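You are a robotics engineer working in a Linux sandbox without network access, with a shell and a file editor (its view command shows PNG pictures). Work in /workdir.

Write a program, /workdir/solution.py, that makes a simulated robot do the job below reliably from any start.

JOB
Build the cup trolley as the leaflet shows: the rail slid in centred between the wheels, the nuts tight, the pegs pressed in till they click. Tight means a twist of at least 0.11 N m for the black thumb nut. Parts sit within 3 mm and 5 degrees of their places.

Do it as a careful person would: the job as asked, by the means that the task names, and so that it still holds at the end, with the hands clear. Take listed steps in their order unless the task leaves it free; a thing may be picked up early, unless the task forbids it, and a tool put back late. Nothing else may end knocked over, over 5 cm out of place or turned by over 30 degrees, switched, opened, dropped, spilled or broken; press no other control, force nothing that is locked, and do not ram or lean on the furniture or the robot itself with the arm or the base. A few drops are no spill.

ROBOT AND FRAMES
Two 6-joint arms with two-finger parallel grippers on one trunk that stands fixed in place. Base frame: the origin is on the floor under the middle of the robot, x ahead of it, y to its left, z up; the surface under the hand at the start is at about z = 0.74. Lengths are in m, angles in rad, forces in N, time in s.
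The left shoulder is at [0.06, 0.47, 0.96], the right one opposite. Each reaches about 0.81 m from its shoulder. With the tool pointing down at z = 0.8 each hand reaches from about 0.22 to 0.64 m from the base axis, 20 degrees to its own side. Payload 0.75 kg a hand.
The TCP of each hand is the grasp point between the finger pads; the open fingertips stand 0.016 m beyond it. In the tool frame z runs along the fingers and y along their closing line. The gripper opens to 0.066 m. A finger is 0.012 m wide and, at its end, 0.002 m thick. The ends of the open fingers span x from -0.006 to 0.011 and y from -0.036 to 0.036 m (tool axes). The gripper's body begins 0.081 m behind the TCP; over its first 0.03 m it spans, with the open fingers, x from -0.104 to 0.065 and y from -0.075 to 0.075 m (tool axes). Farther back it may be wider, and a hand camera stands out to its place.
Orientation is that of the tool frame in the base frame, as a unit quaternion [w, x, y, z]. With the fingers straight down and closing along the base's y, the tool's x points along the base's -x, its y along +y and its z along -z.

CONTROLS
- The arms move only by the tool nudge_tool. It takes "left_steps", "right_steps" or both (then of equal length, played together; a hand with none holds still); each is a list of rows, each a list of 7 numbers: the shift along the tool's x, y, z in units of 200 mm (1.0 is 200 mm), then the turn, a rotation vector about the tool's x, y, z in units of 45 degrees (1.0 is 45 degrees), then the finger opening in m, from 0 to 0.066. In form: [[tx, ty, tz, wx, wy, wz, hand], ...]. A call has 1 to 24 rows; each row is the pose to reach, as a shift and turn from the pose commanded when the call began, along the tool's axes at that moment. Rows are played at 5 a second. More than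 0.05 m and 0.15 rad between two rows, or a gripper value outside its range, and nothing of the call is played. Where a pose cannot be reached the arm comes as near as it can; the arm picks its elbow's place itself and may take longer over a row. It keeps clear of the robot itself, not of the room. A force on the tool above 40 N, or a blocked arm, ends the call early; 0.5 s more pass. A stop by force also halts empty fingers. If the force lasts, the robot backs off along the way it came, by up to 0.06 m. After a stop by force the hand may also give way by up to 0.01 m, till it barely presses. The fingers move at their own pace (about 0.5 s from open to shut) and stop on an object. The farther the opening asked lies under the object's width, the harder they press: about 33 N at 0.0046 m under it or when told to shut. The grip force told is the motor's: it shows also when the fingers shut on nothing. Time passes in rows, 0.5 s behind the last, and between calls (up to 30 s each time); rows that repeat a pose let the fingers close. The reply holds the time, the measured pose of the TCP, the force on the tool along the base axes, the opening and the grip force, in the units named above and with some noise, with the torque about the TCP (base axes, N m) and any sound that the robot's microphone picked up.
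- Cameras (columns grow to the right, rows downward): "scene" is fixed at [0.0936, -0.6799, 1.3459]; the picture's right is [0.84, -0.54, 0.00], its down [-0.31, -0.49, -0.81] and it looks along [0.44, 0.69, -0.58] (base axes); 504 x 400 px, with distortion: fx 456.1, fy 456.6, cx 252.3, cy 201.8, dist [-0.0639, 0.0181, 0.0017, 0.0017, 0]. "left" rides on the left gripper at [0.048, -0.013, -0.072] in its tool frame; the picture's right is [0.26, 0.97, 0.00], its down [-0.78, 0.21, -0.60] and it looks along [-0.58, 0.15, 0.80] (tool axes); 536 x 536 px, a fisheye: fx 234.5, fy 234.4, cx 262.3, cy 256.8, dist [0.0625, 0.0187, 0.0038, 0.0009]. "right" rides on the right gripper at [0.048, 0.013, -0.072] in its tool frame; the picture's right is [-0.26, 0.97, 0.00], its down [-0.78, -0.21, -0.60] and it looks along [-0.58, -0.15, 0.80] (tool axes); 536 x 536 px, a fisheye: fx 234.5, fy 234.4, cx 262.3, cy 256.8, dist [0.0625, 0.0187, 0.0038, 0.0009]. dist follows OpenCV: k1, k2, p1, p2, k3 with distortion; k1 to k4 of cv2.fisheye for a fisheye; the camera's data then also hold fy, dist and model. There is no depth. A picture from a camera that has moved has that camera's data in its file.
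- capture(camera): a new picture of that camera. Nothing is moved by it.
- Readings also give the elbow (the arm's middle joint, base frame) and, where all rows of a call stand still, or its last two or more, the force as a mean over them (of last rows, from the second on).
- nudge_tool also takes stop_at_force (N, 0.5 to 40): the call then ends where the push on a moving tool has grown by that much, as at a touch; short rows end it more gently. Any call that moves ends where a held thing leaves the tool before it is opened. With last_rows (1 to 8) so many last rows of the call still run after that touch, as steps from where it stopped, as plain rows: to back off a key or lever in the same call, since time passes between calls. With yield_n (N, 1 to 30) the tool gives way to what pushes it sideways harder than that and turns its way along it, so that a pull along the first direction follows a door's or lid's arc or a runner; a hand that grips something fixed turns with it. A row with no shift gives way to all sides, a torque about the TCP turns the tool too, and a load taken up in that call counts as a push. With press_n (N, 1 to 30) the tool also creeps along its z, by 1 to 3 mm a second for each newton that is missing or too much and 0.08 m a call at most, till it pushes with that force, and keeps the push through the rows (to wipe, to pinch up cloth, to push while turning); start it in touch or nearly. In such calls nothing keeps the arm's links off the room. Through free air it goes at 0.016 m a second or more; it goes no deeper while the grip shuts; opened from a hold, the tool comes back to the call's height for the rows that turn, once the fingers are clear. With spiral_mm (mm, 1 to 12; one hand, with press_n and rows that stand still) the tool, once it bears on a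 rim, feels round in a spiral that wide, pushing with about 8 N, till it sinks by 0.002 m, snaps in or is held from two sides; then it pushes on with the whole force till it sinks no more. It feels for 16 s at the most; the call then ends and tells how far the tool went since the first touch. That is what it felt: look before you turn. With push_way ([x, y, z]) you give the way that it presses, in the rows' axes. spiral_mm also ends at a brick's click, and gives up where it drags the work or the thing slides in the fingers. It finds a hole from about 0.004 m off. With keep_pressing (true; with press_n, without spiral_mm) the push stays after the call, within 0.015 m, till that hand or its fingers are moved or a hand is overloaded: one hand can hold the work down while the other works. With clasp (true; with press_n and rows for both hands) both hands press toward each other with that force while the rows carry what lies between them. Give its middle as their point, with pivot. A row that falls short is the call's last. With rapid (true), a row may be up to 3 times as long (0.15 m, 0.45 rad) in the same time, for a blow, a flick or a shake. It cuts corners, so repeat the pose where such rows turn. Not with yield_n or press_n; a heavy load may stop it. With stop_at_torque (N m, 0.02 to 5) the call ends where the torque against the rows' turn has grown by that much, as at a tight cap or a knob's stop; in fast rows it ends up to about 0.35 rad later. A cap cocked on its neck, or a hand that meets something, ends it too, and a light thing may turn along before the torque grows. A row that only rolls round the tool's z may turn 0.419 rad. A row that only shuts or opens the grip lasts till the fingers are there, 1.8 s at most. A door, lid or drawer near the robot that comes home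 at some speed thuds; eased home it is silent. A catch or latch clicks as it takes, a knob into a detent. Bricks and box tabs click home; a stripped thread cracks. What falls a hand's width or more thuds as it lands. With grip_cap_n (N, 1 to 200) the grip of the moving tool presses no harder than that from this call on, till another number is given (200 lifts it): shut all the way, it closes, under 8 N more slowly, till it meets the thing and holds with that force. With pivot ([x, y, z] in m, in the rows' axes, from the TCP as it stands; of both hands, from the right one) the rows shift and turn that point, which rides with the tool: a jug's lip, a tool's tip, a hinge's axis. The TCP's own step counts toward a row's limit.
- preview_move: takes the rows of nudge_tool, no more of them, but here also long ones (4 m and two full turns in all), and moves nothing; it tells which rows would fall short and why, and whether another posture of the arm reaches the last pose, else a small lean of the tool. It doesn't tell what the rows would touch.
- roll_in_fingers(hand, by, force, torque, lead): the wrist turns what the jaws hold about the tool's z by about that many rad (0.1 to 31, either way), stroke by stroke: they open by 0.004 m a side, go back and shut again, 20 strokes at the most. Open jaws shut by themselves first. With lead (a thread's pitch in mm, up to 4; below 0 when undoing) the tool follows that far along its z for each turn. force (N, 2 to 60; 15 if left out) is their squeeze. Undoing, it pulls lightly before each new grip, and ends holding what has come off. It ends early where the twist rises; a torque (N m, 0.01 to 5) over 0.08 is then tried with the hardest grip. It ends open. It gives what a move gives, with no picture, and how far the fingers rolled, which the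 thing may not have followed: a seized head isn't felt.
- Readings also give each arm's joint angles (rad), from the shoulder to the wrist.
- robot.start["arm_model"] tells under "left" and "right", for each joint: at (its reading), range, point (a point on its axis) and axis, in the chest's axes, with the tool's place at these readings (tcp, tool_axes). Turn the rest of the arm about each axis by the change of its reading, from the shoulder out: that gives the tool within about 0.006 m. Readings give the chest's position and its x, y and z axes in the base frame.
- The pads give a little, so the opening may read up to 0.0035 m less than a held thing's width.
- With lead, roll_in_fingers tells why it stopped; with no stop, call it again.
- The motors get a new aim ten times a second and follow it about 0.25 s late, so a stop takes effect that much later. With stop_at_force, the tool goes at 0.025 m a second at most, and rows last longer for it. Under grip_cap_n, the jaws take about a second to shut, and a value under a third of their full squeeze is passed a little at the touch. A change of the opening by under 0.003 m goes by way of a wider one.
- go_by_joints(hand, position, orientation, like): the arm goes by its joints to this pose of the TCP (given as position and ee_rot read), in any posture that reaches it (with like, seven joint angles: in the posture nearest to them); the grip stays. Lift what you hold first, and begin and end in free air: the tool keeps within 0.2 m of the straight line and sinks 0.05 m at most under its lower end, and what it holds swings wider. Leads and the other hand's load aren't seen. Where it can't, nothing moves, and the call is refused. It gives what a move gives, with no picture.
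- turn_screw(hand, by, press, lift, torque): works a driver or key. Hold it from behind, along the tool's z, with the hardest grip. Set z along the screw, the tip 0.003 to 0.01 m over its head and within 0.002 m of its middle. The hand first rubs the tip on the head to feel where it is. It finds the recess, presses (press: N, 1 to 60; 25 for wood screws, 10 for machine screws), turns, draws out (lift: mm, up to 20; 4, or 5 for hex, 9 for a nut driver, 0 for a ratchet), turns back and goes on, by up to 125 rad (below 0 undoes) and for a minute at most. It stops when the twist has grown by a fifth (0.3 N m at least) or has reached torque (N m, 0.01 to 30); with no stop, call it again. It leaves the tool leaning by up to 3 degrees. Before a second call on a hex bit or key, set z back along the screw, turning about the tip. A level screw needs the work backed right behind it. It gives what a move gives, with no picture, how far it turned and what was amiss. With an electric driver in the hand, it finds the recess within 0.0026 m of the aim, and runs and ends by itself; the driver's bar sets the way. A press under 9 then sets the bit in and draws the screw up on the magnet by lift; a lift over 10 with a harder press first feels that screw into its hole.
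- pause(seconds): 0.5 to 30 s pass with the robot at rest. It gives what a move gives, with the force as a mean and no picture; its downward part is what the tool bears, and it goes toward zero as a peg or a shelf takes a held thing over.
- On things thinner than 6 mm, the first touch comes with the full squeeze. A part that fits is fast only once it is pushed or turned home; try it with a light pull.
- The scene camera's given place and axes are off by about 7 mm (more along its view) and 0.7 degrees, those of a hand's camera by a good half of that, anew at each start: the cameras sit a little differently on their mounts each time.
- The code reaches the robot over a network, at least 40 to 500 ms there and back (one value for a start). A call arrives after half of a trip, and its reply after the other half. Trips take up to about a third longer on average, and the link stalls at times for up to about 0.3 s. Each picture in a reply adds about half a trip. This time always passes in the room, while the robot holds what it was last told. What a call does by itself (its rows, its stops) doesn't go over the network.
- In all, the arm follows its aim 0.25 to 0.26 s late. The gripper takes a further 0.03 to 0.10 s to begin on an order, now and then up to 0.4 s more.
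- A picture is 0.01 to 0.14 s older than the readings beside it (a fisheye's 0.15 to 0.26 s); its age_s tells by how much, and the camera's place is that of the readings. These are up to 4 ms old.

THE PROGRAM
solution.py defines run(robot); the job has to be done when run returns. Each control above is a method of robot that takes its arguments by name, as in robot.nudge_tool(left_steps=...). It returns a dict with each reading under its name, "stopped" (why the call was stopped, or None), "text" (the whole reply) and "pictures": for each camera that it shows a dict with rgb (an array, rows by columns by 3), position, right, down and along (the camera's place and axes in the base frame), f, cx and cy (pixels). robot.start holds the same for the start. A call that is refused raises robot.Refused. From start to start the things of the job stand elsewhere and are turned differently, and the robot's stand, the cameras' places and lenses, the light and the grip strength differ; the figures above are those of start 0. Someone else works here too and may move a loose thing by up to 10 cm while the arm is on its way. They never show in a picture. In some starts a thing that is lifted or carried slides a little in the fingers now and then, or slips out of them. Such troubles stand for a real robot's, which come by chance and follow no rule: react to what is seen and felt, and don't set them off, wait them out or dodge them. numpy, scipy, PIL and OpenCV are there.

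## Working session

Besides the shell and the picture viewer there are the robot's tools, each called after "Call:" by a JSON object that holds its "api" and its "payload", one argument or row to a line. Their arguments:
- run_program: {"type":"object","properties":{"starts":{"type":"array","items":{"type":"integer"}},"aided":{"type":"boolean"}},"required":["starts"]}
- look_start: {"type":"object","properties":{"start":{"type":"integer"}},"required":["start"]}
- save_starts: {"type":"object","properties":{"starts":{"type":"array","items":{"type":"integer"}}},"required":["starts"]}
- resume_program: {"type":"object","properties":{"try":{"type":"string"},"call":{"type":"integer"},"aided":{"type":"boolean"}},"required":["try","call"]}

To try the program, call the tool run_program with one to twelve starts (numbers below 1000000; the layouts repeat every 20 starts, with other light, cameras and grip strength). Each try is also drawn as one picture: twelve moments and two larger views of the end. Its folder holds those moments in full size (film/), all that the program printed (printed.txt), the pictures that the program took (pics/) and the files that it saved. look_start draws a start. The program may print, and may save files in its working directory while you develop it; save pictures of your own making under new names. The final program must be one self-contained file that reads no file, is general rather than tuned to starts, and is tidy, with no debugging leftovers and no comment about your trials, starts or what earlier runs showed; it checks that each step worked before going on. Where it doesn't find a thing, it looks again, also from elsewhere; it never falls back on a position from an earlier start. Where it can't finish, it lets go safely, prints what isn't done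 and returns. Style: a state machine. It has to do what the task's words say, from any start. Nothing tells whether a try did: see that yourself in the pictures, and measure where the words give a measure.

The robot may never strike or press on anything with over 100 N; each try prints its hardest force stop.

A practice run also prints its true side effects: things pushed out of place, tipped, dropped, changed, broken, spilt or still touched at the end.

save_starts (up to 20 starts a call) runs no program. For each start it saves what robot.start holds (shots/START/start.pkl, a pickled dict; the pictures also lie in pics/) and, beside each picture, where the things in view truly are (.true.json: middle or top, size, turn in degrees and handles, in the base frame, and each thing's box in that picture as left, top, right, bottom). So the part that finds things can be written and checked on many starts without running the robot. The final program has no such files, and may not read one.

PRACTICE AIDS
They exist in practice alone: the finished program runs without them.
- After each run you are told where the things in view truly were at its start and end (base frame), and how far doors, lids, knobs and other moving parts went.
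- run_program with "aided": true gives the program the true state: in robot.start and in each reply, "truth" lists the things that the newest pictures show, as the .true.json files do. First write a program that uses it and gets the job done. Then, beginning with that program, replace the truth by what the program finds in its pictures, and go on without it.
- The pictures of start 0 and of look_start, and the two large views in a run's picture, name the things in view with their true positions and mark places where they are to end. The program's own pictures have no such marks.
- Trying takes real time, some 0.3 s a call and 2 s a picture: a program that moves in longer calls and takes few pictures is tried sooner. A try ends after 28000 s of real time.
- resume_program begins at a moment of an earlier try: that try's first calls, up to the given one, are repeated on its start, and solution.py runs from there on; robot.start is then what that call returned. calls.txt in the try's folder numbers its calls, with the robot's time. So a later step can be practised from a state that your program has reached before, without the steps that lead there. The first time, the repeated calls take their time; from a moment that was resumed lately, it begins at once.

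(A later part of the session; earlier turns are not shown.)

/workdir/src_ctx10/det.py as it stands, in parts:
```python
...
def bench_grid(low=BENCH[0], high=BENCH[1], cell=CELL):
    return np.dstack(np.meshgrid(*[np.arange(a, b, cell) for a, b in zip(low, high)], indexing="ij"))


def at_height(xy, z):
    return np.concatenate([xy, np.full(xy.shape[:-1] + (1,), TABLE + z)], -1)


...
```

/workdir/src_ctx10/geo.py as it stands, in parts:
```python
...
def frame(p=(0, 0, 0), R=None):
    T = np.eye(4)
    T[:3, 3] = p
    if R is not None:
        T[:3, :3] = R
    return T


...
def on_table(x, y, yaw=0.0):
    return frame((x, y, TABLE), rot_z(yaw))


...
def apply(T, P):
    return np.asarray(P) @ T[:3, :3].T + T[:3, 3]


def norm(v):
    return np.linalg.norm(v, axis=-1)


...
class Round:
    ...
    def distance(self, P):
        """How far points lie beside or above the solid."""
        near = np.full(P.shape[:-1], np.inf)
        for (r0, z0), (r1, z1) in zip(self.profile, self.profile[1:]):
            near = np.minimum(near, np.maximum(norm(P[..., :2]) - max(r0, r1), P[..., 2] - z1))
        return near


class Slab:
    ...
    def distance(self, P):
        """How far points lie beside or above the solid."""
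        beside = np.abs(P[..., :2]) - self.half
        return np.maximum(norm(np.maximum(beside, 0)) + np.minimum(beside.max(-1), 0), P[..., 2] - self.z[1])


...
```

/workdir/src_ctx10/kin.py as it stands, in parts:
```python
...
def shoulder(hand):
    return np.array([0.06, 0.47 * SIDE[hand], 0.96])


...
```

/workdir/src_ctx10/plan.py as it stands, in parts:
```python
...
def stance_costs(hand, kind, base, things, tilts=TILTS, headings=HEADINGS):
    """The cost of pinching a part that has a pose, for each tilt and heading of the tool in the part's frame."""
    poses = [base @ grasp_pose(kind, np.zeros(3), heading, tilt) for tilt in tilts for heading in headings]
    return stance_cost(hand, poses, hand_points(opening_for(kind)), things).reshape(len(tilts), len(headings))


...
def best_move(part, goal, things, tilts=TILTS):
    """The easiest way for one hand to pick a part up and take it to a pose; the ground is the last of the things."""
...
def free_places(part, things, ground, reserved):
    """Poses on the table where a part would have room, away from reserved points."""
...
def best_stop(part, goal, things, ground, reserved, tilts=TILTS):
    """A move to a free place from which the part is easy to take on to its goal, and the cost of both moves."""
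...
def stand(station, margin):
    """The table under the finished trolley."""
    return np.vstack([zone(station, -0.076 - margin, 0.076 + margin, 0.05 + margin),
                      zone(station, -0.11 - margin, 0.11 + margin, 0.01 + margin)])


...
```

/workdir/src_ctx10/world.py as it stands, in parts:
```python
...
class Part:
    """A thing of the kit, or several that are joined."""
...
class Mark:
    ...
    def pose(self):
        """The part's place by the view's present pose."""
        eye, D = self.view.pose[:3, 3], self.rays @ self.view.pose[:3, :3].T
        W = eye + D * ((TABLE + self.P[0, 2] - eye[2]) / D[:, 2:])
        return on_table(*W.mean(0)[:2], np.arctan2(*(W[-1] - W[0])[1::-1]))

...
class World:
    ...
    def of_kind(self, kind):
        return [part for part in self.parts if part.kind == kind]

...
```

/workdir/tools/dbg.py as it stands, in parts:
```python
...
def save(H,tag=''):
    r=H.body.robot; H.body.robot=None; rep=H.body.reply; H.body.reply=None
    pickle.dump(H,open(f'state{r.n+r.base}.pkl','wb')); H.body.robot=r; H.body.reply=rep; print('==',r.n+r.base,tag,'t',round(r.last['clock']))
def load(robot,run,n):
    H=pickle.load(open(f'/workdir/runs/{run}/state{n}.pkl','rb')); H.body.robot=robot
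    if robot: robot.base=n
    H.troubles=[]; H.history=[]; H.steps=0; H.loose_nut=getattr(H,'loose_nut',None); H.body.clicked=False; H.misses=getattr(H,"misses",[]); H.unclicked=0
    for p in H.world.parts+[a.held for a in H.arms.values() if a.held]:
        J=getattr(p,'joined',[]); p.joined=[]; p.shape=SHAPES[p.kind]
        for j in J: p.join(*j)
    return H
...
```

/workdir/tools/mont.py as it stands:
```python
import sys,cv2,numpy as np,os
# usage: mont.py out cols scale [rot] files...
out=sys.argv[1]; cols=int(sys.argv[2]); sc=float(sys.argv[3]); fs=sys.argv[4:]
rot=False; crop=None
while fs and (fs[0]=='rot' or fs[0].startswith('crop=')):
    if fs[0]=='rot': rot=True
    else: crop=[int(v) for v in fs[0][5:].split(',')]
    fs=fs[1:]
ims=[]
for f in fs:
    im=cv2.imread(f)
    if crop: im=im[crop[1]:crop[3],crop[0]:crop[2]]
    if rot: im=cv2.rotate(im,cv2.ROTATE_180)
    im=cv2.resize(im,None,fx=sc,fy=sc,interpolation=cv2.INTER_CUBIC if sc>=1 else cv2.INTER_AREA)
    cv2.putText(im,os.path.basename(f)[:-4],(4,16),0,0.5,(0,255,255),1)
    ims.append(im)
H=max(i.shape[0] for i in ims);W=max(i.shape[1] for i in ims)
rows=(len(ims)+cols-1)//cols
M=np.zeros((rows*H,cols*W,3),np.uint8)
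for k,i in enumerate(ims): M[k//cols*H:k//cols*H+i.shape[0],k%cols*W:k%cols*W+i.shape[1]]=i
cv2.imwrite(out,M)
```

```bash
cd /workdir; export PYTHONPATH=$PYTHONPATH:/workdir/tools OMP_NUM_THREADS=1 OPENBLAS_NUM_THREADS=1; cat mock/26.txt; cat mock/17.txt; cat > /tmp/m2.py <<'E'
import sys; sys.path.insert(0,'/workdir/tools')
from mock import *
from PIL import Image, ImageDraw
ims=[]
for seed in (17,26):
    W,G,plate,station,way=pickle.load(open(f'/tmp/m{seed}.pkl','rb'))
    S=1200
    im=Image.new('RGB',(int(0.9*S),int(0.6*S)),'white'); d=ImageDraw.Draw(im)
    def px(p): return ((0.45-p[1])*S,(0.75-p[0])*S)
    for p,i,w in zip(G.xy.reshape(-1,2),G.inside.ravel(),G.walls.ravel()):
        u,v=px(p); d.rectangle((u-2,v-2,u+2,v+2),fill=(200,120,120) if w>0 else (235,235,200) if i>0 else (200,200,200))
    for p in W.parts:
        P=at_height(bench_grid(p.xy-0.13,p.xy+0.13,2*MM),0).reshape(-1,3)
        m=np.min([p.distance(P+z*UP) for z in (0.005,0.02,0.03,0.045)],0)<0
        for q in P[m]: u,v=px(q); d.rectangle((u-1,v-1,u+1,v+1),fill={'nut':'black','pad':'orange','plate':'blue'}.get(p.kind,'green'))
    for h in SIDE:
        u,v=px(shoulder(h)); d.ellipse((u-0.59*S,v-0.59*S,u+0.59*S,v+0.59*S),outline='red')
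    nut=W.of_kind('nut')[0]; things=W.parts+[G]
    for place,c in free_places(nut,things,G,stand(plate.pose,0.02)):
        u,v=px(place[:2,3]); d.ellipse((u-2,v-2,u+2,v+2),fill='purple')
        if norm(place[:2,3]-shoulder('right')[:2])<0.6 and place[1,3]>-0.12:
            print(seed,place[:2,3]*1e3,c,stance_costs('right','nut',place,[t for t in things if t is not nut],TILTS[:1]).min().round(1),stance_costs('left','nut',place,[t for t in things if t is not nut]).min(1), stance_costs('left','nut',nut.pose,[t for t in things if t is not nut]).min(1))
    for s in apply(plate.pose,STUDS): print(s*1e3,[norm(s[:2]-shoulder(h)[:2]).round(3) for h in SIDE])
    ims.append(im)
o=Image.new('RGB',(ims[0].width,ims[0].height*2)); o.paste(ims[0],(0,0)); o.paste(ims[1],(0,ims[0].height)); o.save('/workdir/v/dead.png')
E
python3 /tmp/m2.py
```

```text
take spacer [ 404.3 -120.8] r spacer c0 t0
take spacer [ 314.4 -106.4] r spacer c0 t0
take spacer [ 402.2 -163.6] r spacer c0 t0
moved spacer [ 414.6 -177.6]
clear: MOVED
take spacer [ 414.6 -177.6] r spacer c0 t0
take pad [405.5 -48.1] l pad c2 t18
take plate [519.  -90.2] r plate c1 t0
slid [350.3 -82.1] 121 st [350. -80.] 120
take spacer [ 320. -320.] r spacer c3 t0
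take spacer [ 440. -360.] r spacer c3 t0
take spacer [ 580. -320.] r spacer c3 t0
take spacer [ 320. -240.] r spacer c3 t0
moved wheel [ 512.7 -413. ]
wheels: MOVED
take wheel [ 521.6 -212. ] r wheel c0 t0
take wheel [ 515.7 -270.4] r wheel c0 t0
take wheel [ 512.7 -413. ] r wheel c0 t0
take wheel [ 625.2 -213.5] r wheel c2 t18
take rail [ 380.1 -322.9] r rail c1 t0
take deck [564.4 167.1] l deck c2 t18
take nut [420.3 177.2] l nut c3 t0
take nut [397.4 122.3] l nut c2 t0
take nut [460.7  95.6] l nut c4 t18
take nut [460. -40.] r nut c4 t0
nuts: no way to bring the nut
nuts: no way to bring the nut
nuts: no way to bring the nut
nuts: no way to bring the nut
nuts: no way to bring the nut
nuts: no way to bring the nut
nuts: no way to bring the nut
nuts: no way to bring the nut
not done: 1 x nut, 1 x pad, 3 x peg
take spacer [ 423.2 -125.9] r spacer c0 t0
take pad [355.6 -67.7] r pad c1 t10
take plate [ 440.2 -263.1] r plate c0 t0
slid [330.  -88.6] 110 st [330. -90.] 110
take spacer [ 560. -360.] r spacer c3 t0
take spacer [ 518.4 -301.6] r spacer c3 t0
take spacer [ 412.9 -378.8] r spacer c3 t0
take spacer [ 505.5 -404. ] r spacer c3 t0
take wheel [ 532.1 -239.9] r wheel c0 t0
take wheel [ 483.3 -136.4] r wheel c0 t0
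take wheel [ 569.2 -141.2] r wheel c1 t10
take wheel [ 626.5 -343.5] r wheel c1 t10
take rail [ 312.1 -312.7] r rail c1 t0
moved deck [583.4 -28.5]
deck: MOVED
take deck [583.4 -28.5] r deck c7 t31
take nut [443.6 165.4] l nut c2 t0
moved nut [419.9 161.6]
nuts: MOVED
take nut [419.9 161.6] l nut c3 t0
take nut [422.6  -8.6] r nut c4 t0
nuts: no way to bring the nut
nuts: no way to bring the nut
nuts: no way to bring the nut
nuts: no way to bring the nut
nuts: no way to bring the nut
nuts: no way to bring the nut
nuts: no way to bring the nut
nuts: no way to bring the nut
not done: 1 x nut, 1 x pad, 3 x peg
17 [400. -20.] 3.6521690364345187 0.2 [inf 2.9 2.5 2.5 3.4 4.8 6.6 8.4] [0.  0.3 0.9 1.8 3.3 5.1 6.6 7.9]
17 [400.   0.] 2.53371889018916 1.2 [1.4 1.1 1.7 2.6 3.6 4.9 6.4 7.9] [0.  0.3 0.9 1.8 3.3 5.1 6.6 7.9]
17 [420.   0.] 1.2820991487790436 inf [inf 0.3 1.  2.2 3.4 4.8 6.4 7.8] [0.  0.3 0.9 1.8 3.3 5.1 6.6 7.9]
17 [ 440. -120.] 2.995285420348628 0.0 [ inf  inf  inf  inf  inf 36.5 45.1 45.4] [0.  0.3 0.9 1.8 3.3 5.1 6.6 7.9]
17 [ 460. -120.] 3.2145080508878716 0.0 [ inf  inf  inf  inf  inf  inf 46.3 43.1] [0.  0.3 0.9 1.8 3.3 5.1 6.6 7.9]
17 [ 480. -120.] 2.7515633170344325 0.1 [ inf  inf  inf  inf  inf  inf  inf 45.6] [0.  0.3 0.9 1.8 3.3 5.1 6.6 7.9]
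17 [ 500. -120.] 1.2810821548688858 0.1 [inf inf inf inf inf inf inf inf] [0.  0.3 0.9 1.8 3.3 5.1 6.6 7.9]
17 [ 520. -120.] 0.0 1.0 [inf inf inf inf inf inf inf inf] [0.  0.3 0.9 1.8 3.3 5.1 6.6 7.9]
17 [ 520. -100.] 1.3888288250066314 inf [inf inf inf inf inf inf inf inf] [0.  0.3 0.9 1.8 3.3 5.1 6.6 7.9]
17 [ 540. -120.] 0.0 inf [inf inf inf inf inf inf inf inf] [0.  0.3 0.9 1.8 3.3 5.1 6.6 7.9]
[284.4 -42.6 740. ] [np.float64(0.56), np.float64(0.483)]
[334.  -27.2 740. ] [np.float64(0.568), np.float64(0.521)]
[ 317.6 -149.5  740. ] [np.float64(0.671), np.float64(0.411)]
[ 367.2 -134.1  740. ] [np.float64(0.678), np.float64(0.455)]
26 [400.  20.] 2.169854761993448 inf [0.4 0.6 1.4 2.4 3.5 4.9 6.5 7.9] [0.  0.3 0.9 2.1 3.5 5.1 6.5 7.9]
26 [420. -20.] 3.7935282453954944 0.8 [inf 3.2 1.9 2.2 3.2 4.7 6.3 7.8] [0.  0.3 0.9 2.1 3.5 5.1 6.5 7.9]
26 [420.   0.] 1.3896438532905786 inf [inf 0.3 0.9 2.2 3.3 4.8 6.4 7.9] [0.  0.3 0.9 2.1 3.5 5.1 6.5 7.9]
26 [440. -40.] 3.1125156845452526 0.6 [inf inf 2.9 2.5 3.2 4.5 6.2 7.8] [0.  0.3 0.9 2.1 3.5 5.1 6.5 7.9]
26 [440. -20.] 0.6901964490875808 inf [inf 2.1 0.9 2.1 3.2 4.6 6.2 7.7] [0.  0.3 0.9 2.1 3.5 5.1 6.5 7.9]
26 [460. -60.] 2.3910757695540963 0.6 [inf inf inf 3.  3.2 4.2 5.9 7.5] [0.  0.3 0.9 2.1 3.5 5.1 6.5 7.9]
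26 [460. -40.] 0.0 1.9 [inf inf 2.7 1.9 2.9 4.3 6.  7.7] [0.  0.3 0.9 2.1 3.5 5.1 6.5 7.9]
26 [ 480. -100.] 3.957154059479942 0.0 [ inf  inf  inf  inf  inf  inf 39.4 40.5] [0.  0.3 0.9 2.1 3.5 5.1 6.5 7.9]
26 [480. -80.] 1.6094141032091946 0.6 [ inf  inf  inf  inf  inf 16.7  6.2  7.3] [0.  0.3 0.9 2.1 3.5 5.1 6.5 7.9]
26 [480. -60.] 0.0 1.9 [inf inf inf inf 3.2 4.1 5.8 7.5] [0.  0.3 0.9 2.1 3.5 5.1 6.5 7.9]
26 [ 500. -120.] 0.519313929272544 0.1 [inf inf inf inf inf inf inf inf] [0.  0.3 0.9 2.1 3.5 5.1 6.5 7.9]
26 [ 500. -100.] 0.6719924877195179 0.7 [ inf  inf  inf  inf  inf  inf  inf 41.6] [0.  0.3 0.9 2.1 3.5 5.1 6.5 7.9]
26 [500. -80.] 0.0 2.0 [ inf  inf  inf  inf  inf 33.6  5.6  6.9] [0.  0.3 0.9 2.1 3.5 5.1 6.5 7.9]
26 [ 520. -120.] 0.0 1.0 [inf inf inf inf inf inf inf inf] [0.  0.3 0.9 2.1 3.5 5.1 6.5 7.9]
26 [ 520. -100.] 0.0 inf [inf inf inf inf inf inf inf inf] [0.  0.3 0.9 2.1 3.5 5.1 6.5 7.9]
26 [ 540. -120.] 0.0 inf [inf inf inf inf inf inf inf inf] [0.  0.3 0.9 2.1 3.5 5.1 6.5 7.9]
[296.  -51.8 740. ] [np.float64(0.573), np.float64(0.48)]
[337.2 -20.1 740. ] [np.float64(0.563), np.float64(0.528)]
[ 364.2 -140.6  740. ] [np.float64(0.682), np.float64(0.448)]
[ 405.5 -109.   740. ] [np.float64(0.674), np.float64(0.5)]
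```

View /workdir/v/dead.png

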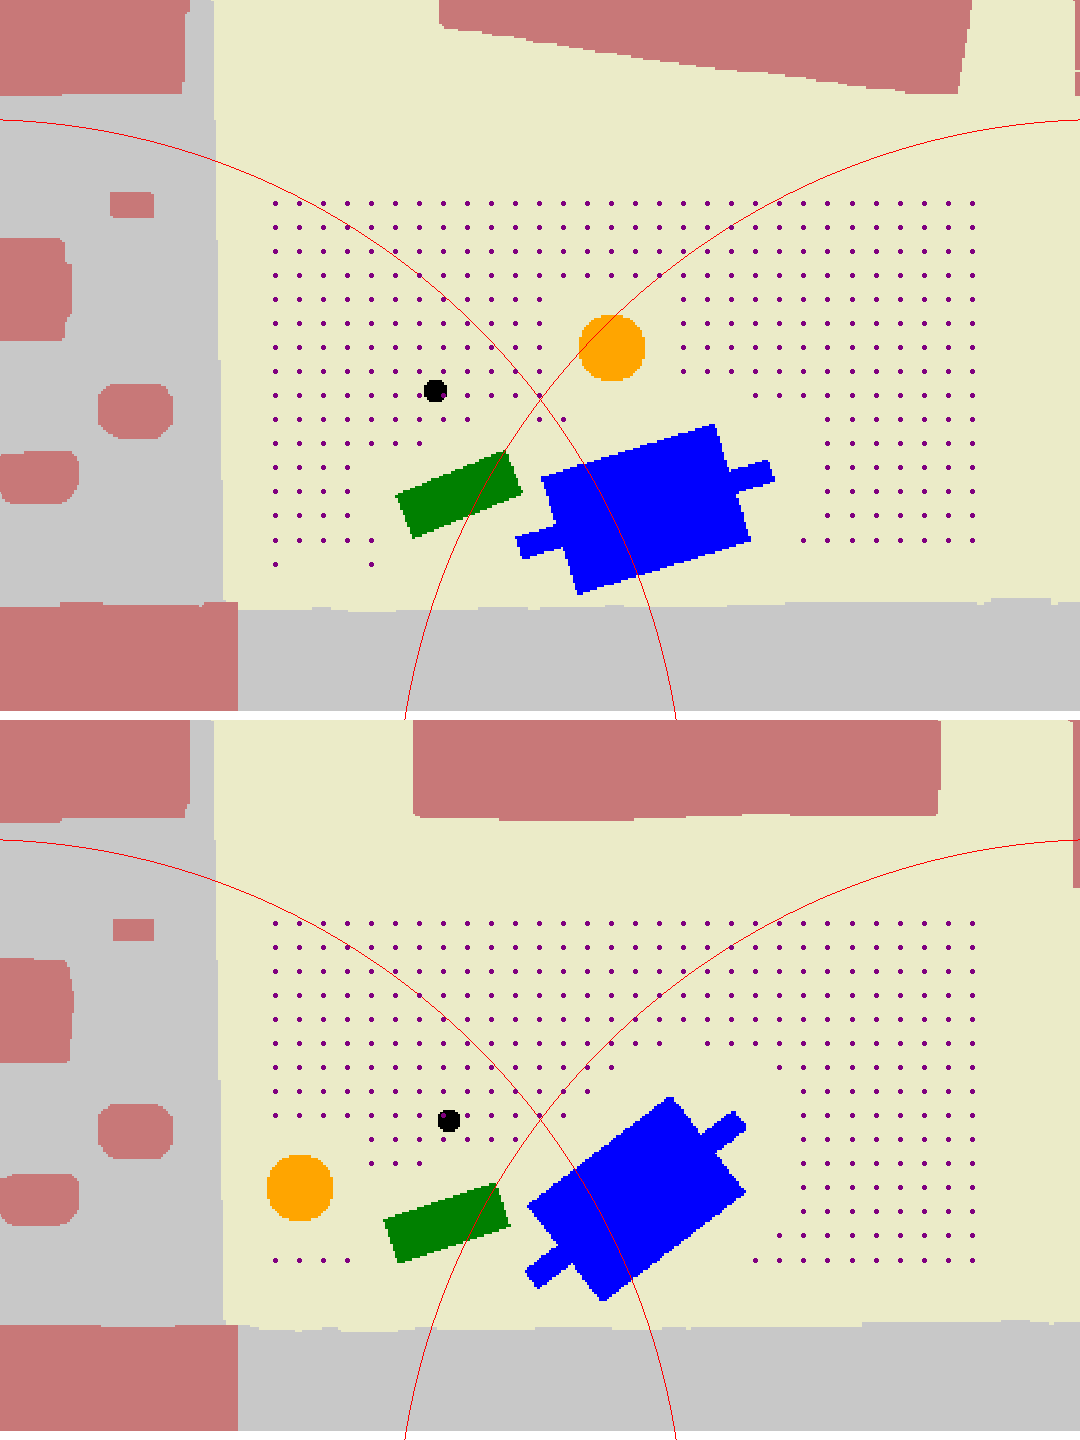

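```bash
cd /workdir; export PYTHONPATH=$PYTHONPATH:/workdir/tools OMP_NUM_THREADS=1 OPENBLAS_NUM_THREADS=1; cat > /tmp/m3.py <<'E'
import sys; sys.path.insert(0,'/workdir/tools')
from mock import *
for seed in (17,26):
    W,G,plate,station,way=pickle.load(open(f'/tmp/m{seed}.pkl','rb'))
    nut=W.of_kind('nut')[0]; things=W.parts+[G]
    taken=plate.has('nut'); seat=[frame(s+0.05*UP) for s in STUDS if all(norm(s[:2]-T[:2,3])>0.01 for T in taken)][0]
    goal=plate.pose@seat; others=[t for t in things if t is not nut]
    print(goal[:3,3]*1e3,stance_costs('right','nut',goal,others,TILTS[:1]))
    for xy in ((0.4,0),(0.46,-0.04)):
        place=on_table(*xy,0)
        print(best_move(nut,place,things)[:3],best_move(Part('nut',place),goal,others,TILTS[:1])[:3])
    print(best_stop(nut,goal,things,G,stand(plate.pose,0.02),TILTS[:1]))
E
python3 /tmp/m3.py; sed -n 1,81p src/kin.py
```

```text
[ 367.2 -134.1  790. ] [[2.  2.1 2.3 2.5 2.8 3.1 inf inf inf inf inf 3.1 2.8 2.5 2.3 2.1 2.  1.8 1.8 1.7 1.7 1.7 1.8 1.8]]
(np.float64(1.404579381959328), 'left', 'nut') (np.float64(2.835623895655707), 'right', 'nut')
(np.float64(37.60013439346113), 'left', 'nut') (np.float64(37.60355800458967), 'right', 'nut')
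(inf, Move(cost=inf, hand=None, grip=None, grasp=None, goal=None))
[ 405.5 -109.   790. ] [[2.2 2.4 2.6 2.9 inf inf inf inf inf inf 3.  2.7 2.4 2.2 2.  1.9 1.8 1.7 1.7 1.7 1.7 1.8 1.9 2. ]]
(np.float64(1.3749140641147137), 'left', 'nut') (np.float64(2.92860662972204), 'right', 'nut')
(np.float64(3.7852772131146155), 'left', 'nut') (np.float64(3.6065407386560118), 'right', 'nut')
(inf, Move(cost=inf, hand=None, grip=None, grasp=None, goal=None))
from det import *


# ---------------------------------------------------------------- arm geometry

UPPER_ARM, FOREARM, HAND = np.array([0.05955, 0, 0.3]), 0.3, 0.1998
DOWN = np.diag([-1.0, 1.0, -1.0])
LIMITS = DEG * np.array([(-170, -100, 24, -170, 5, -170), (170, 68.3, 170, 170, 120, 170)])


def shoulder(hand):
    return np.array([0.06, 0.47 * SIDE[hand], 0.96])


def forward(hand, q):
    """The tool's pose for waist, shoulder, elbow, forearm roll, wrist pitch and twist."""
    waist = rot_z(q[0])
    fore = waist @ rot_y(q[1] + q[2])
    R = fore @ rot_z(q[3]) @ rot_y(q[4]) @ rot_z(q[5])
    return frame(shoulder(hand) + waist @ rot_y(q[1]) @ UPPER_ARM + fore[:, 2] * FOREARM + R[:, 2] * HAND, R)


def wrist(hand, T):
    return T[:3, 3] - T[:3, 2] * HAND - shoulder(hand)


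def inverse(hand, T):
    """The joint angles for a pose of the tool, or for the nearest one that the arm reaches."""
    w, upper, lean = wrist(hand, T), norm(UPPER_ARM), np.arctan2(UPPER_ARM[0], UPPER_ARM[2])
    bend = np.arccos(np.clip((w @ w - upper ** 2 - FOREARM ** 2) / (2 * upper * FOREARM), -1, 1))
    lift = np.arctan2(norm(w[:2]), w[2]) - np.arctan2(FOREARM * np.sin(bend), upper + FOREARM * np.cos(bend))
    waist = np.arctan2(w[1], w[0])
    M = (rot_z(waist) @ rot_y(lift + bend)).T @ T[:3, :3]
    return np.array([waist, lift - lean, bend + lean, np.arctan2(M[1, 2], M[0, 2]),
                     np.arccos(np.clip(M[2, 2], -1, 1)), np.arctan2(M[2, 1], -M[2, 0])])


def jacobian(hand, q):
    T = forward(hand, q)
    return np.array([gap(T, forward(hand, q + d)) for d in 1e-6 * np.eye(6)]).T / 1e-6


def pointing(p, heading, tilt=0.0):
    """A pose with the fingers down, or tilted from there toward a heading."""
    return frame(p, rot_z(heading) @ rot_y(-tilt) @ DOWN)


def bearing(hand, p):
    d = np.asarray(p)[:2] - shoulder(hand)[:2]
    return np.arctan2(d[1], d[0])


class Calibration:
    """How an arm's true joints and camera differ from what it reads."""

    def __init__(self, hand):
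        self.hand, self.mount = hand, nominal_mount(hand)
        self.errors, self.slip = np.zeros(8), np.zeros(6)

    def prior(self):
        middle = (0.42, 0.15 * SIDE[self.hand], 0.85)
        q = inverse(self.hand, pointing(middle, bearing(self.hand, middle)))
        J = jacobian(self.hand, q)[:3] @ self.effects(q)
        spread = np.array([2.0, 2.0, 2.0, 3.0, 3.0, 2.2, 0.4, 0.8]) * DEG
        return np.linalg.inv(np.diag(spread ** -2) + J.T @ J / (5 * MM) ** 2)

    def effects(self, q):
        """Joint changes per error: six offsets, and the sag of shoulder and elbow under their load."""
        fore = np.sin(q[1] + q[2])
        sag = np.zeros((6, 2))
        sag[1, 0], sag[2, 1] = np.sin(q[1] + 0.2) + 0.6 * fore - 1.2, fore - 1
        return np.c_[np.eye(6), sag]

    def tool(self, q, slip=None):
        """The true pose of the tool at a reading of the joints."""
        return nudged(forward(self.hand, q + self.effects(q) @ self.errors), self.slip if slip is None else slip)

    def reading(self, T):
        """What the joints read when the tool is truly at a pose."""
        q = inverse(self.hand, nudged(T, -self.slip))
        return q - self.effects(q) @ self.errors
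```

```bash
cd /workdir; export PYTHONPATH=$PYTHONPATH:/workdir/tools OMP_NUM_THREADS=1 OPENBLAS_NUM_THREADS=1; cat tools/runner.py; cat tools/dbg.py | head -60; for d in runs/03[13]_*; do echo $d; awk '/^== deck|> deck|deck/{print}' $d/log.txt | head -0; done; grep -n "deck" runs/033_start112/log.txt | head -30
```

```text
import sys; sys.path.insert(0,'/workdir/tools')
from dbg import *
def run(robot):
    robot=Tap(robot); H=Job(robot); play(H,'done',90,5)
import sys; sys.path.insert(0,'/workdir/tools')
from dev import *
from du import crop, grid, NAME
from job import *
import copy
np.set_printoptions(linewidth=200,suppress=True,precision=1)
def overlay(H,view,name,extra=(),c=(262,215),half=150,sc=3):
    held=[a.held for a in H.arms.values() if a.held and a.hand==view.hand]
    O=H.world.outlines(view,held); pts=[np.vstack([o.project()[0] for o in O]) if O else [],np.vstack([Outline(view,p).project()[0] for p in held+list(extra)]) if held or extra else []]
    cv2.imwrite(f'o_{name}.png',crop(view,c,half,sc,pts,gamma=0.75))
def tr(robot,kinds=None,near=None,r=0.13):
    out=[]
    for t in robot.truth or []:
        k=NAME.get(t['name'],t['name'])
        if (kinds is None or k in kinds) and (near is None or norm(np.array(t['centre'][:2])-near[:2])<r): out.append(f"{k}{np.round((np.array(t['centre'])-[0,0,TABLE])*1e3).astype(int).tolist()}y{t['yaw']:.0f}t{t['tilt']}".replace(' ',''))
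    return ' '.join(out)
def save(H,tag=''):
    r=H.body.robot; H.body.robot=None; rep=H.body.reply; H.body.reply=None
    pickle.dump(H,open(f'state{r.n+r.base}.pkl','wb')); H.body.robot=r; H.body.reply=rep; print('==',r.n+r.base,tag,'t',round(r.last['clock']))
def load(robot,run,n):
    H=pickle.load(open(f'/workdir/runs/{run}/state{n}.pkl','rb')); H.body.robot=robot
    if robot: robot.base=n
    H.troubles=[]; H.history=[]; H.steps=0; H.loose_nut=getattr(H,'loose_nut',None); H.body.clicked=False; H.misses=getattr(H,"misses",[]); H.unclicked=0
    for p in H.world.parts+[a.held for a in H.arms.values() if a.held]:
        J=getattr(p,'joined',[]); p.joined=[]; p.shape=SHAPES[p.kind]
        for j in J: p.join(*j)
    return H
_look=Hands.look
def look(self,arm,*loose,**kw):
    r=self.body.robot; g0=arm.grasp; p0=[p.pose for p in loose]; snap=self.body.snap; got=[]
    self.body.snap=lambda a:(got.append(snap(a)),got[-1])[1]
    try: v=_look(self,arm,*loose,**kw)
    finally:
        del self.body.snap; v=got[-1]; n=r.n+r.base
        with open('looks.pkl','ab') as f: pickle.dump(dict(n=r.n,hand=v.hand,tool=v.tool,mount=arm.calibration.mount,opening=v.opening,parts=[(p.kind,p.pose,list(p.joined)) for p in self.world.parts],held=(arm.held.kind,arm.held.pose) if arm.held else None),f)
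        sup=getattr(v,'support',{}); s=f' L{n} {arm.hand[0]}'
        for p,q in zip(loose,p0): d=gap(q,p.pose); s+=f' {p.kind} {sup.get(p,0):.2f} {np.r_[d[:2]/MM,d[5]/DEG]}'
        if arm.held: d=gap(g0,arm.grasp); s+=f' held {getattr(v,"held",0):.2f} {np.r_[d[:3]/MM,d[3:]/DEG]} w{arm.width*1e3:.1f}'
        print(s+(' T '+tr(r,['rail','deck','plate']) if arm.held and arm.held.kind in ('rail','deck') else '')); overlay(self,v,f'{n}')
    return v
Hands.look=look
_th=Hands.take_hold
def take_hold(self,part,move):
    if move.hand: T=part.pose@move.grasp; print(f' take {part.kind} {part.xy*1e3} {move.hand} cost {move.cost:.1f} tilt {np.arccos(min(1,-T[2,2]))/DEG:.0f} head {wrapped(yaw_of(T)+np.pi-bearing(move.hand,part.xy))/DEG:.0f}')
    return _th(self,part,move)
Hands.take_hold=take_hold
def play(H,until='done',steps=99,limit=4):
    r=H.body.robot
    out=sys.stdout; sys.stdout=open('log.txt','a',buffering=1); t0=time.process_time(); w0=time.time()
    try:
        for _ in range(steps):
            if H.state==until or len(H.history)>limit: break
            H.step(); save(H,H.state)
            if H.plate and r.truth: print('  T',tr(r,None,H.plate.xy,0.075))
    except Exception: traceback.print_exc(file=sys.stdout); print(traceback.format_exc()[-300:],file=out)
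    sys.stdout=out; print(H.state,H.history,'cpu',round(time.process_time()-t0),'wall',round(time.time()-w0))

RES={}
def start(robot,table):
    """resumed runs find their saved state by the clock"""
runs/031_start63
runs/031_start64
runs/031_start68
runs/031_start69
runs/031_start73
runs/031_start74
runs/031_start75
runs/031_start77
runs/031_start78
runs/031_start79
runs/033_start100
runs/033_start101
runs/033_start102
runs/033_start105
runs/033_start106
runs/033_start107
runs/033_start110
runs/033_start111
runs/033_start112
runs/033_start116
135: L194 r plate 0.70 [-0.1 -0.5  0.1] held 0.82 [-0.   0.2 -0.  -0.  -0.1  0.2] w19.7 T plate[310,19,28]y123t0 rail[418,-146,43]y-57t0 deck[511,173,12]y-90t0
136: L197 r plate 0.77 [-0.1  0.1  0. ] held 0.72 [-0.  -0.1  0.   0.   0.   0. ] w19.7 T plate[310,19,28]y123t0 rail[410,-131,31]y-56t0 deck[511,173,12]y-90t0
137: L200 r plate 0.74 [ 0.1 -0.2 -0. ] held 0.75 [ 0.   0.1  0.2  0.   0.2 -0.1] w19.7 T plate[310,19,28]y123t0 rail[398,-114,30]y-56t0 deck[511,173,12]y-90t0
139: L202 r plate 0.79 [0.4 0.7 0.4] held 0.76 [-0.2  0.1 -0.9 -0.  -1.3 -0.3] w19.7 T plate[310,19,28]y123t0 rail[348,-39,30]y-57t1 deck[511,173,12]y-90t0
140: L205 r plate 0.83 [ 0.3 -0.5  0.1] held 0.76 [ 1.1 -0.1 -0.   0.  -2.8 -0.7] w19.7 T plate[310,19,28]y124t0 rail[337,-21,29]y-56t1 deck[511,173,12]y-90t0
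148:== 217 deck t 471
150: take deck [513.7 173.5] left cost 0.2 tilt 0 head -42
151: L221 l deck 0.78 [-1.7 -0.8  0.1]
153: L224 l deck 0.78 [ 0.2 -0.2 -0.1]
154: L226 l held 0.79 [ 0.  -0.   0.1 -0.1 -0.   0. ] w39.5 T plate[310,19,28]y124t0 rail[310,19,28]y-56t0 deck[512,173,57]y-90t0
155: L228 l plate 0.87 [3.9 1.7 0. ] held 0.79 [-0.   0.1 -0.   0.   0.1 -0. ] w39.5 T plate[310,19,28]y124t0 rail[310,19,28]y-56t0 deck[366,53,77]y-56t1
156: L230 l held 0.80 [-0. -0. -0.  0.  0. -0.] w39.5 T plate[310,19,28]y124t0 rail[310,19,28]y-56t0 deck[311,18,75]y-56t0
160: L236 l held 0.79 [ 0.2 -0.  -0.3  0.1  0.4  1.2] w39.1 T plate[310,19,28]y124t0 rail[310,19,28]y-56t0 deck[314,20,68]y-57t0
161: L239 l plate 0.86 [0.1 0.4 0.1] held 0.79 [-0.   0.1  0.1  0.1 -0.1 -0. ] w39.1 T plate[310,19,28]y124t0 rail[310,19,28]y-56t0 deck[370,53,79]y-56t1
162: L241 l held 0.79 [ 0.  -0.1 -0.1 -0.   0.   0. ] w39.1 T plate[310,19,28]y124t0 rail[310,19,28]y-56t0 deck[311,19,76]y-56t0
166: L246 l held 0.79 [ 0.1  0.  -0.7 -0.1  0.5  1. ] w39.1 T plate[310,19,28]y124t0 rail[310,19,28]y-56t0 deck[314,18,68]y-58t0
167: L249 l plate 0.90 [ 0.4 -0.  -0.4] held 0.81 [-0.   0.2  0.1  0.1 -0.1  0. ] w39.1 T plate[310,19,28]y124t0 rail[310,19,28]y-56t0 deck[370,53,79]y-56t0
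168: L251 l held 0.79 [ 0.  -0.1 -0.1 -0.1  0.  -0. ] w39.1 T plate[310,19,28]y124t0 rail[310,19,28]y-56t0 deck[312,19,75]y-56t0
172: L257 l held 0.79 [-0.  -0.   0.   0.1  0.1  2.3] w39.1 T plate[310,19,28]y124t0 rail[310,19,28]y-56t0 deck[316,21,68]y-58t0
173: L260 l plate 0.87 [-4.3 -1.1 -0. ] held 0.77 [-0.   0.   0.   0.  -0.1  0.1] w39.1 T plate[310,19,28]y124t0 rail[310,19,28]y-56t0 deck[381,21,80]y-56t0
174: L262 l held 0.79 [ 0. -0. -0.  0.  0.  0.] w39.1 T plate[310,19,28]y124t0 rail[310,19,28]y-56t0 deck[312,19,75]y-56t0
177: L267 l held 0.76 [-0.1 -0.  -0.   0.1 -0.3  0.3] w39.1 T plate[310,19,28]y124t0 rail[310,19,28]y-56t0 deck[311,19,50]y-56t0
179:   deck 0.79 [ 0.  0. -0.]
181:  T plate[310,19,28]y124t0 spacer[320,-42,16]y-133t0 wheel[320,-42,29]y17t0 spacer[301,80,16]y135t0 wheel[301,80,29]y-85t0 spacer[258,51,16]y-58t0 wheel[258,51,29]y-28t0 spacer[363,-13,16]y95t0 wheel[363,-13,29]y-144t0 rail[310,19,28]y-56t0 deck[311,19,50]y-56t0
187:  T plate[311,18,28]y124t0 spacer[321,-43,16]y-133t0 wheel[321,-43,29]y17t0 spacer[301,79,16]y136t0 wheel[301,79,29]y-84t0 spacer[258,50,16]y-58t0 wheel[258,50,29]y-29t0 spacer[363,-14,16]y96t0 wheel[364,-14,29]y-144t0 rail[311,18,28]y-56t0 deck[311,18,50]y-56t0 nut[258,50,62]y-3t0
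205:  T plate[308,21,28]y123t0 spacer[317,-40,16]y-134t0 wheel[317,-40,29]y16t0 spacer[298,82,16]y136t0 wheel[299,82,29]y-84t0 spacer[255,54,16]y-60t0 wheel[255,54,29]y-30t0 spacer[360,-11,16]y95t0 wheel[360,-11,29]y-145t0 rail[308,21,28]y-57t0 deck[308,21,50]y-57t0 nut[255,54,57]y-115t0
211:  T plate[308,21,28]y123t0 spacer[317,-40,16]y-134t0 wheel[317,-40,29]y16t0 spacer[299,82,16]y136t0 wheel[299,83,29]y-84t0 spacer[255,54,16]y-60t0 wheel[255,54,29]y-30t0 spacer[360,-11,16]y95t0 wheel[360,-11,29]y-145t0 rail[308,22,28]y-57t0 deck[308,21,50]y-57t0 nut[299,82,62]y56t0 nut[256,54,57]y-115t0
229:  T plate[307,24,28]y123t0 spacer[316,-37,16]y-134t0 wheel[316,-37,29]y16t0 spacer[298,85,16]y136t0 wheel[298,85,29]y-84t0 spacer[254,57,16]y-60t0 wheel[254,57,29]y-30t0 spacer[359,-8,16]y95t0 wheel[359,-8,29]y-145t0 rail[307,25,28]y-57t0 deck[307,24,50]y-57t0 nut[298,85,57]y-48t0 nut[254,57,57]y-115t0
235:  T plate[306,24,28]y122t0 spacer[314,-37,16]y-135t0 wheel[314,-37,29]y15t0 spacer[298,86,16]y135t0 wheel[298,86,29]y-85t0 spacer[254,58,16]y-61t0 wheel[254,58,29]y-31t0 spacer[358,-9,16]y94t0 wheel[358,-9,29]y-146t0 rail[306,25,28]y-58t0 deck[306,24,50]y-58t0 nut[297,86,57]y-48t0 nut[254,58,57]y-116t0 nut[314,-37,62]y-169t0
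253:  T plate[303,24,28]y120t0 spacer[309,-37,16]y-137t0 wheel[309,-38,29]y12t0 spacer[298,85,16]y133t0 wheel[298,86,29]y-87t0 spacer[253,60,16]y-63t0 wheel[253,59,29]y-33t0 spacer[354,-11,16]y92t0 wheel[354,-11,29]y-148t0 rail[303,24,28]y-60t0 deck[304,24,50]y-60t0 nut[298,85,57]y-51t0 nut[253,59,57]y-118t0 nut[309,-37,57]y77t0
```

```bash
cd /workdir; python3 tools/mont.py v/a.png 2 1 runs/033_start112/o_228.png runs/033_start112/o_260.png; for d in runs/03[13]_*; do echo $d $(awk '/take deck/{f=1} f&&/ plate /&&/held/{printf "%s %s %s %s | ", $4,$5,$6,$7} /   deck 0/{f=0}' $d/log.txt); done
```

```text
runs/031_start63 0.81 [ 0.7 -1. | 0.72 [0.7 0.1 0.5] | 0.83 [ 0.1 0.6 | 0.68 [-0.6 1.3 0. | 0.85 [-1.6 -0.1 -0.7] | 0.77 [ 0.6 -0.6 | 0.76 [-2.1 0.7 0.2] | 0.71 [-0.4 -0.2 -0. | 0.72 [-0.2 0.2 -0.2] | 0.66 [ 1.6 -0.5 | 0.83 [ 1.7 -2.9 | 0.76 [ 0.1 -0.7 | 0.79 [ 0.4 2.4 | 0.76 [-0.8 -0.9 0. |
runs/031_start64 0.79 [ 0.1 -0.3 |
runs/031_start68
runs/031_start69 0.79 [-0.4 0.6 -0. |
runs/031_start73
runs/031_start74 0.86 [-0.4 -0. -0.1] |
runs/031_start75 0.83 [0.3 0. 0.2] |
runs/031_start77 0.79 [ 0. -1. |
runs/031_start78 0.82 [-0.1 -0.9 0.3] |
runs/031_start79 0.82 [-1.1 0. -0.1] |
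runs/033_start100 0.88 [-1.3 0.4 -0.3] |
runs/033_start101 0.82 [ 0.4 0.4 |
runs/033_start102 0.83 [ 0.4 -1. |
runs/033_start105 0.88 [-0.1 0.9 -0.2] |
runs/033_start106 0.81 [ 0.5 0.1 |
runs/033_start107 0.73 [-0. -0.5 0. |
runs/033_start110 0.78 [-0.1 0.6 -0.5] |
runs/033_start111 0.81 [ 0.2 -0.9 |
runs/033_start112 0.87 [3.9 1.7 0. | 0.86 [0.1 0.4 0.1] | 0.90 [ 0.4 -0. | 0.87 [-4.3 -1.1 -0. |
runs/033_start116 0.84 [ 0.4 0.5 |
```

View /workdir/v/a.png

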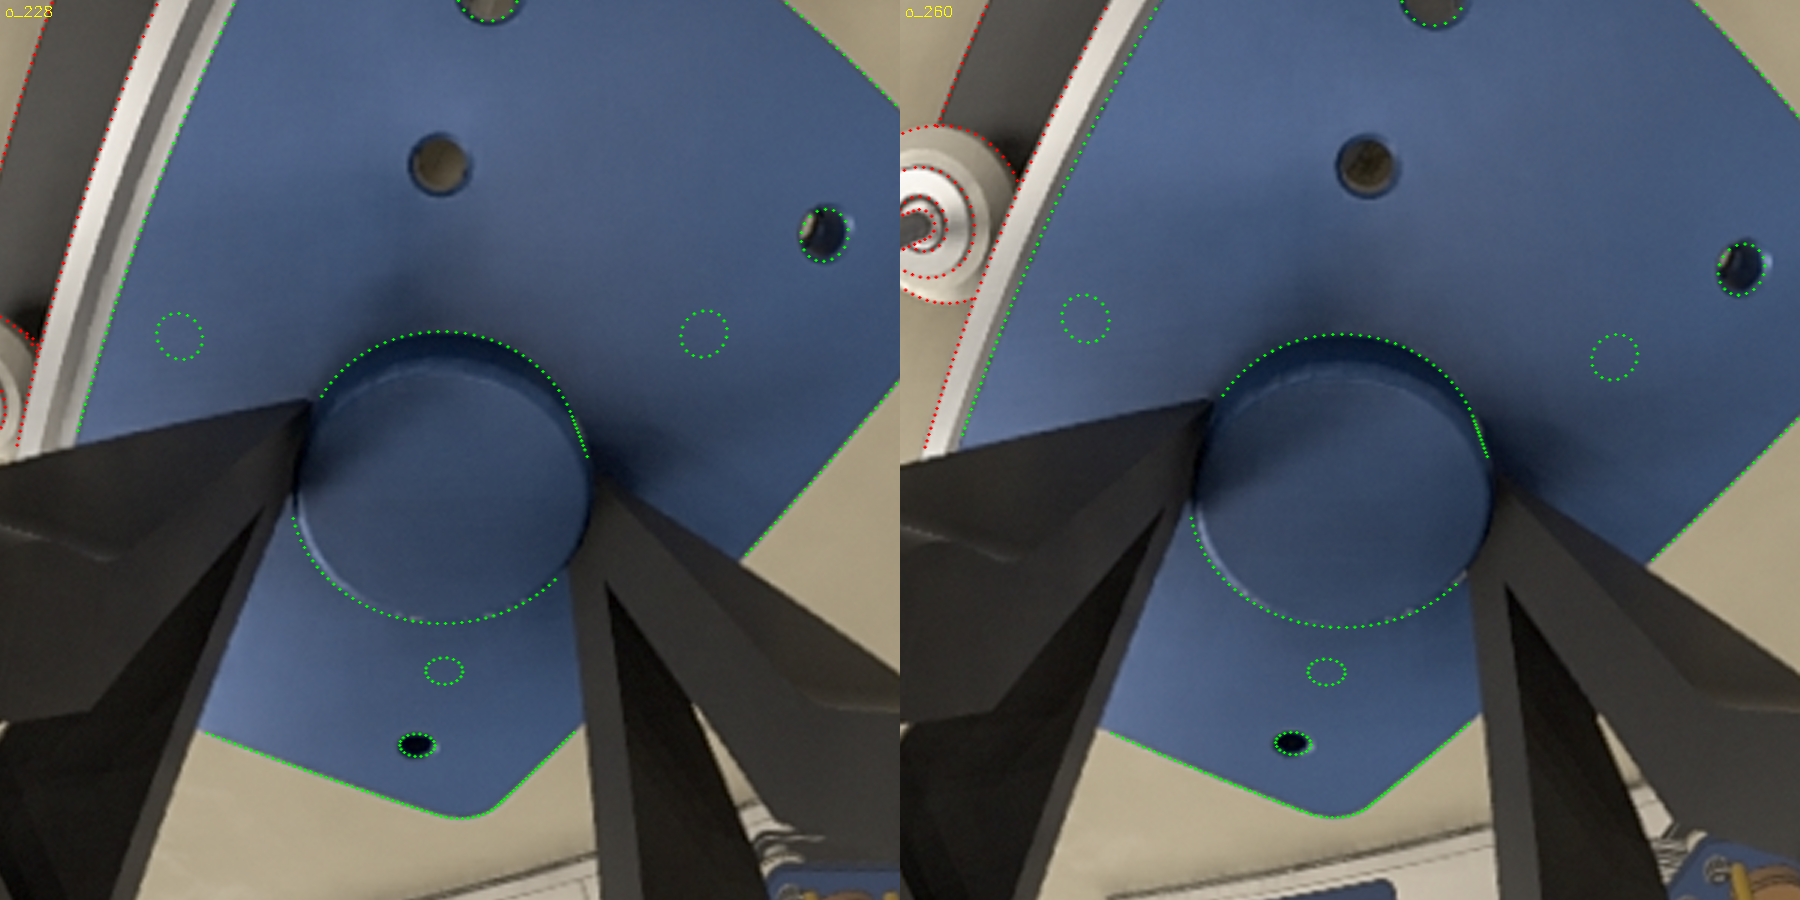

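```bash
cd /workdir; export PYTHONPATH=$PYTHONPATH:/workdir/tools OMP_NUM_THREADS=1 OPENBLAS_NUM_THREADS=1; cat tools/dev.py; ls runs/033_start112 | head -30; ls runs/033_start112/pics | head
```

```text
import sys; sys.path.insert(0,'/workdir/src')
import pickle, numpy as np, time, os, traceback
class Tap:
    """logs every call and reply"""
    def __init__(s,robot):
        s._r=robot; s.base=0; s.start=robot.start; s.Refused=robot.Refused; s.n=0; s.f=open('calls.pkl','wb'); s.truth={}
        pickle.dump(('start',{},dict(robot.start)),s.f); s.see(robot.start); s.last=robot.start
    def see(s,r):
        if r.get('truth'): s.truth=r['truth']
    def __getattr__(s,name):
        if name.startswith('_'): raise AttributeError(name)
        def call(**kw):
            s.n+=1
            try: r=getattr(s._r,name)(**kw)
            except s.Refused as e:
                print('REFUSED',name,e); pickle.dump((name,kw,str(e)),s.f); raise
            pickle.dump((name,kw,dict(r)),s.f); s.f.flush(); s.see(r)
            if 'clock' in r: s.last=r
            if r.get('stopped'): print('STOPPED',s.n,r['stopped'])
            return r
        return call
def calls(run):
    out=[]
    with open(f'/workdir/runs/{run}/calls.pkl','rb') as f:
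        while True:
            try: out.append(pickle.load(f))
            except EOFError: return out
class Replay:
    """plays a log back to the program, whatever it asks"""
    class Refused(Exception): pass
    class End(BaseException): pass
    def __init__(s,run,n=0): s.log=calls(run); s.start=s.last=s.log[0][2]; s.n=n; s.truth=s.start.get('truth')
    def __getattr__(s,name):
        if name.startswith('_'): raise AttributeError(name)
        def call(**kw):
            s.n+=1
            if s.n>=len(s.log) or s.log[s.n][0]!=name: raise s.End(f'call {s.n} {name}')
            r=s.log[s.n][2]
            if isinstance(r,str): raise s.Refused(r)
            if 'clock' in r: s.last=r
            if r.get('truth'): s.truth=r['truth']
            return r
        return call
calls.pkl
calls.txt
film
film.png
log.txt
looks.pkl
o_100.png
o_102.png
o_108.png
o_116.png
o_126.png
o_128.png
o_134.png
o_141.png
o_143.png
o_149.png
o_157.png
o_159.png
o_164.png
o_171.png
o_173.png
o_178.png
o_186.png
o_188.png
o_191.png
o_194.png
o_197.png
o_200.png
o_202.png
o_205.png
000_left.json
000_left.png
000_right.json
000_right.png
000_scene.json
000_scene.png
005_right.json
005_right.png
007_right.json
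007_right.png
```

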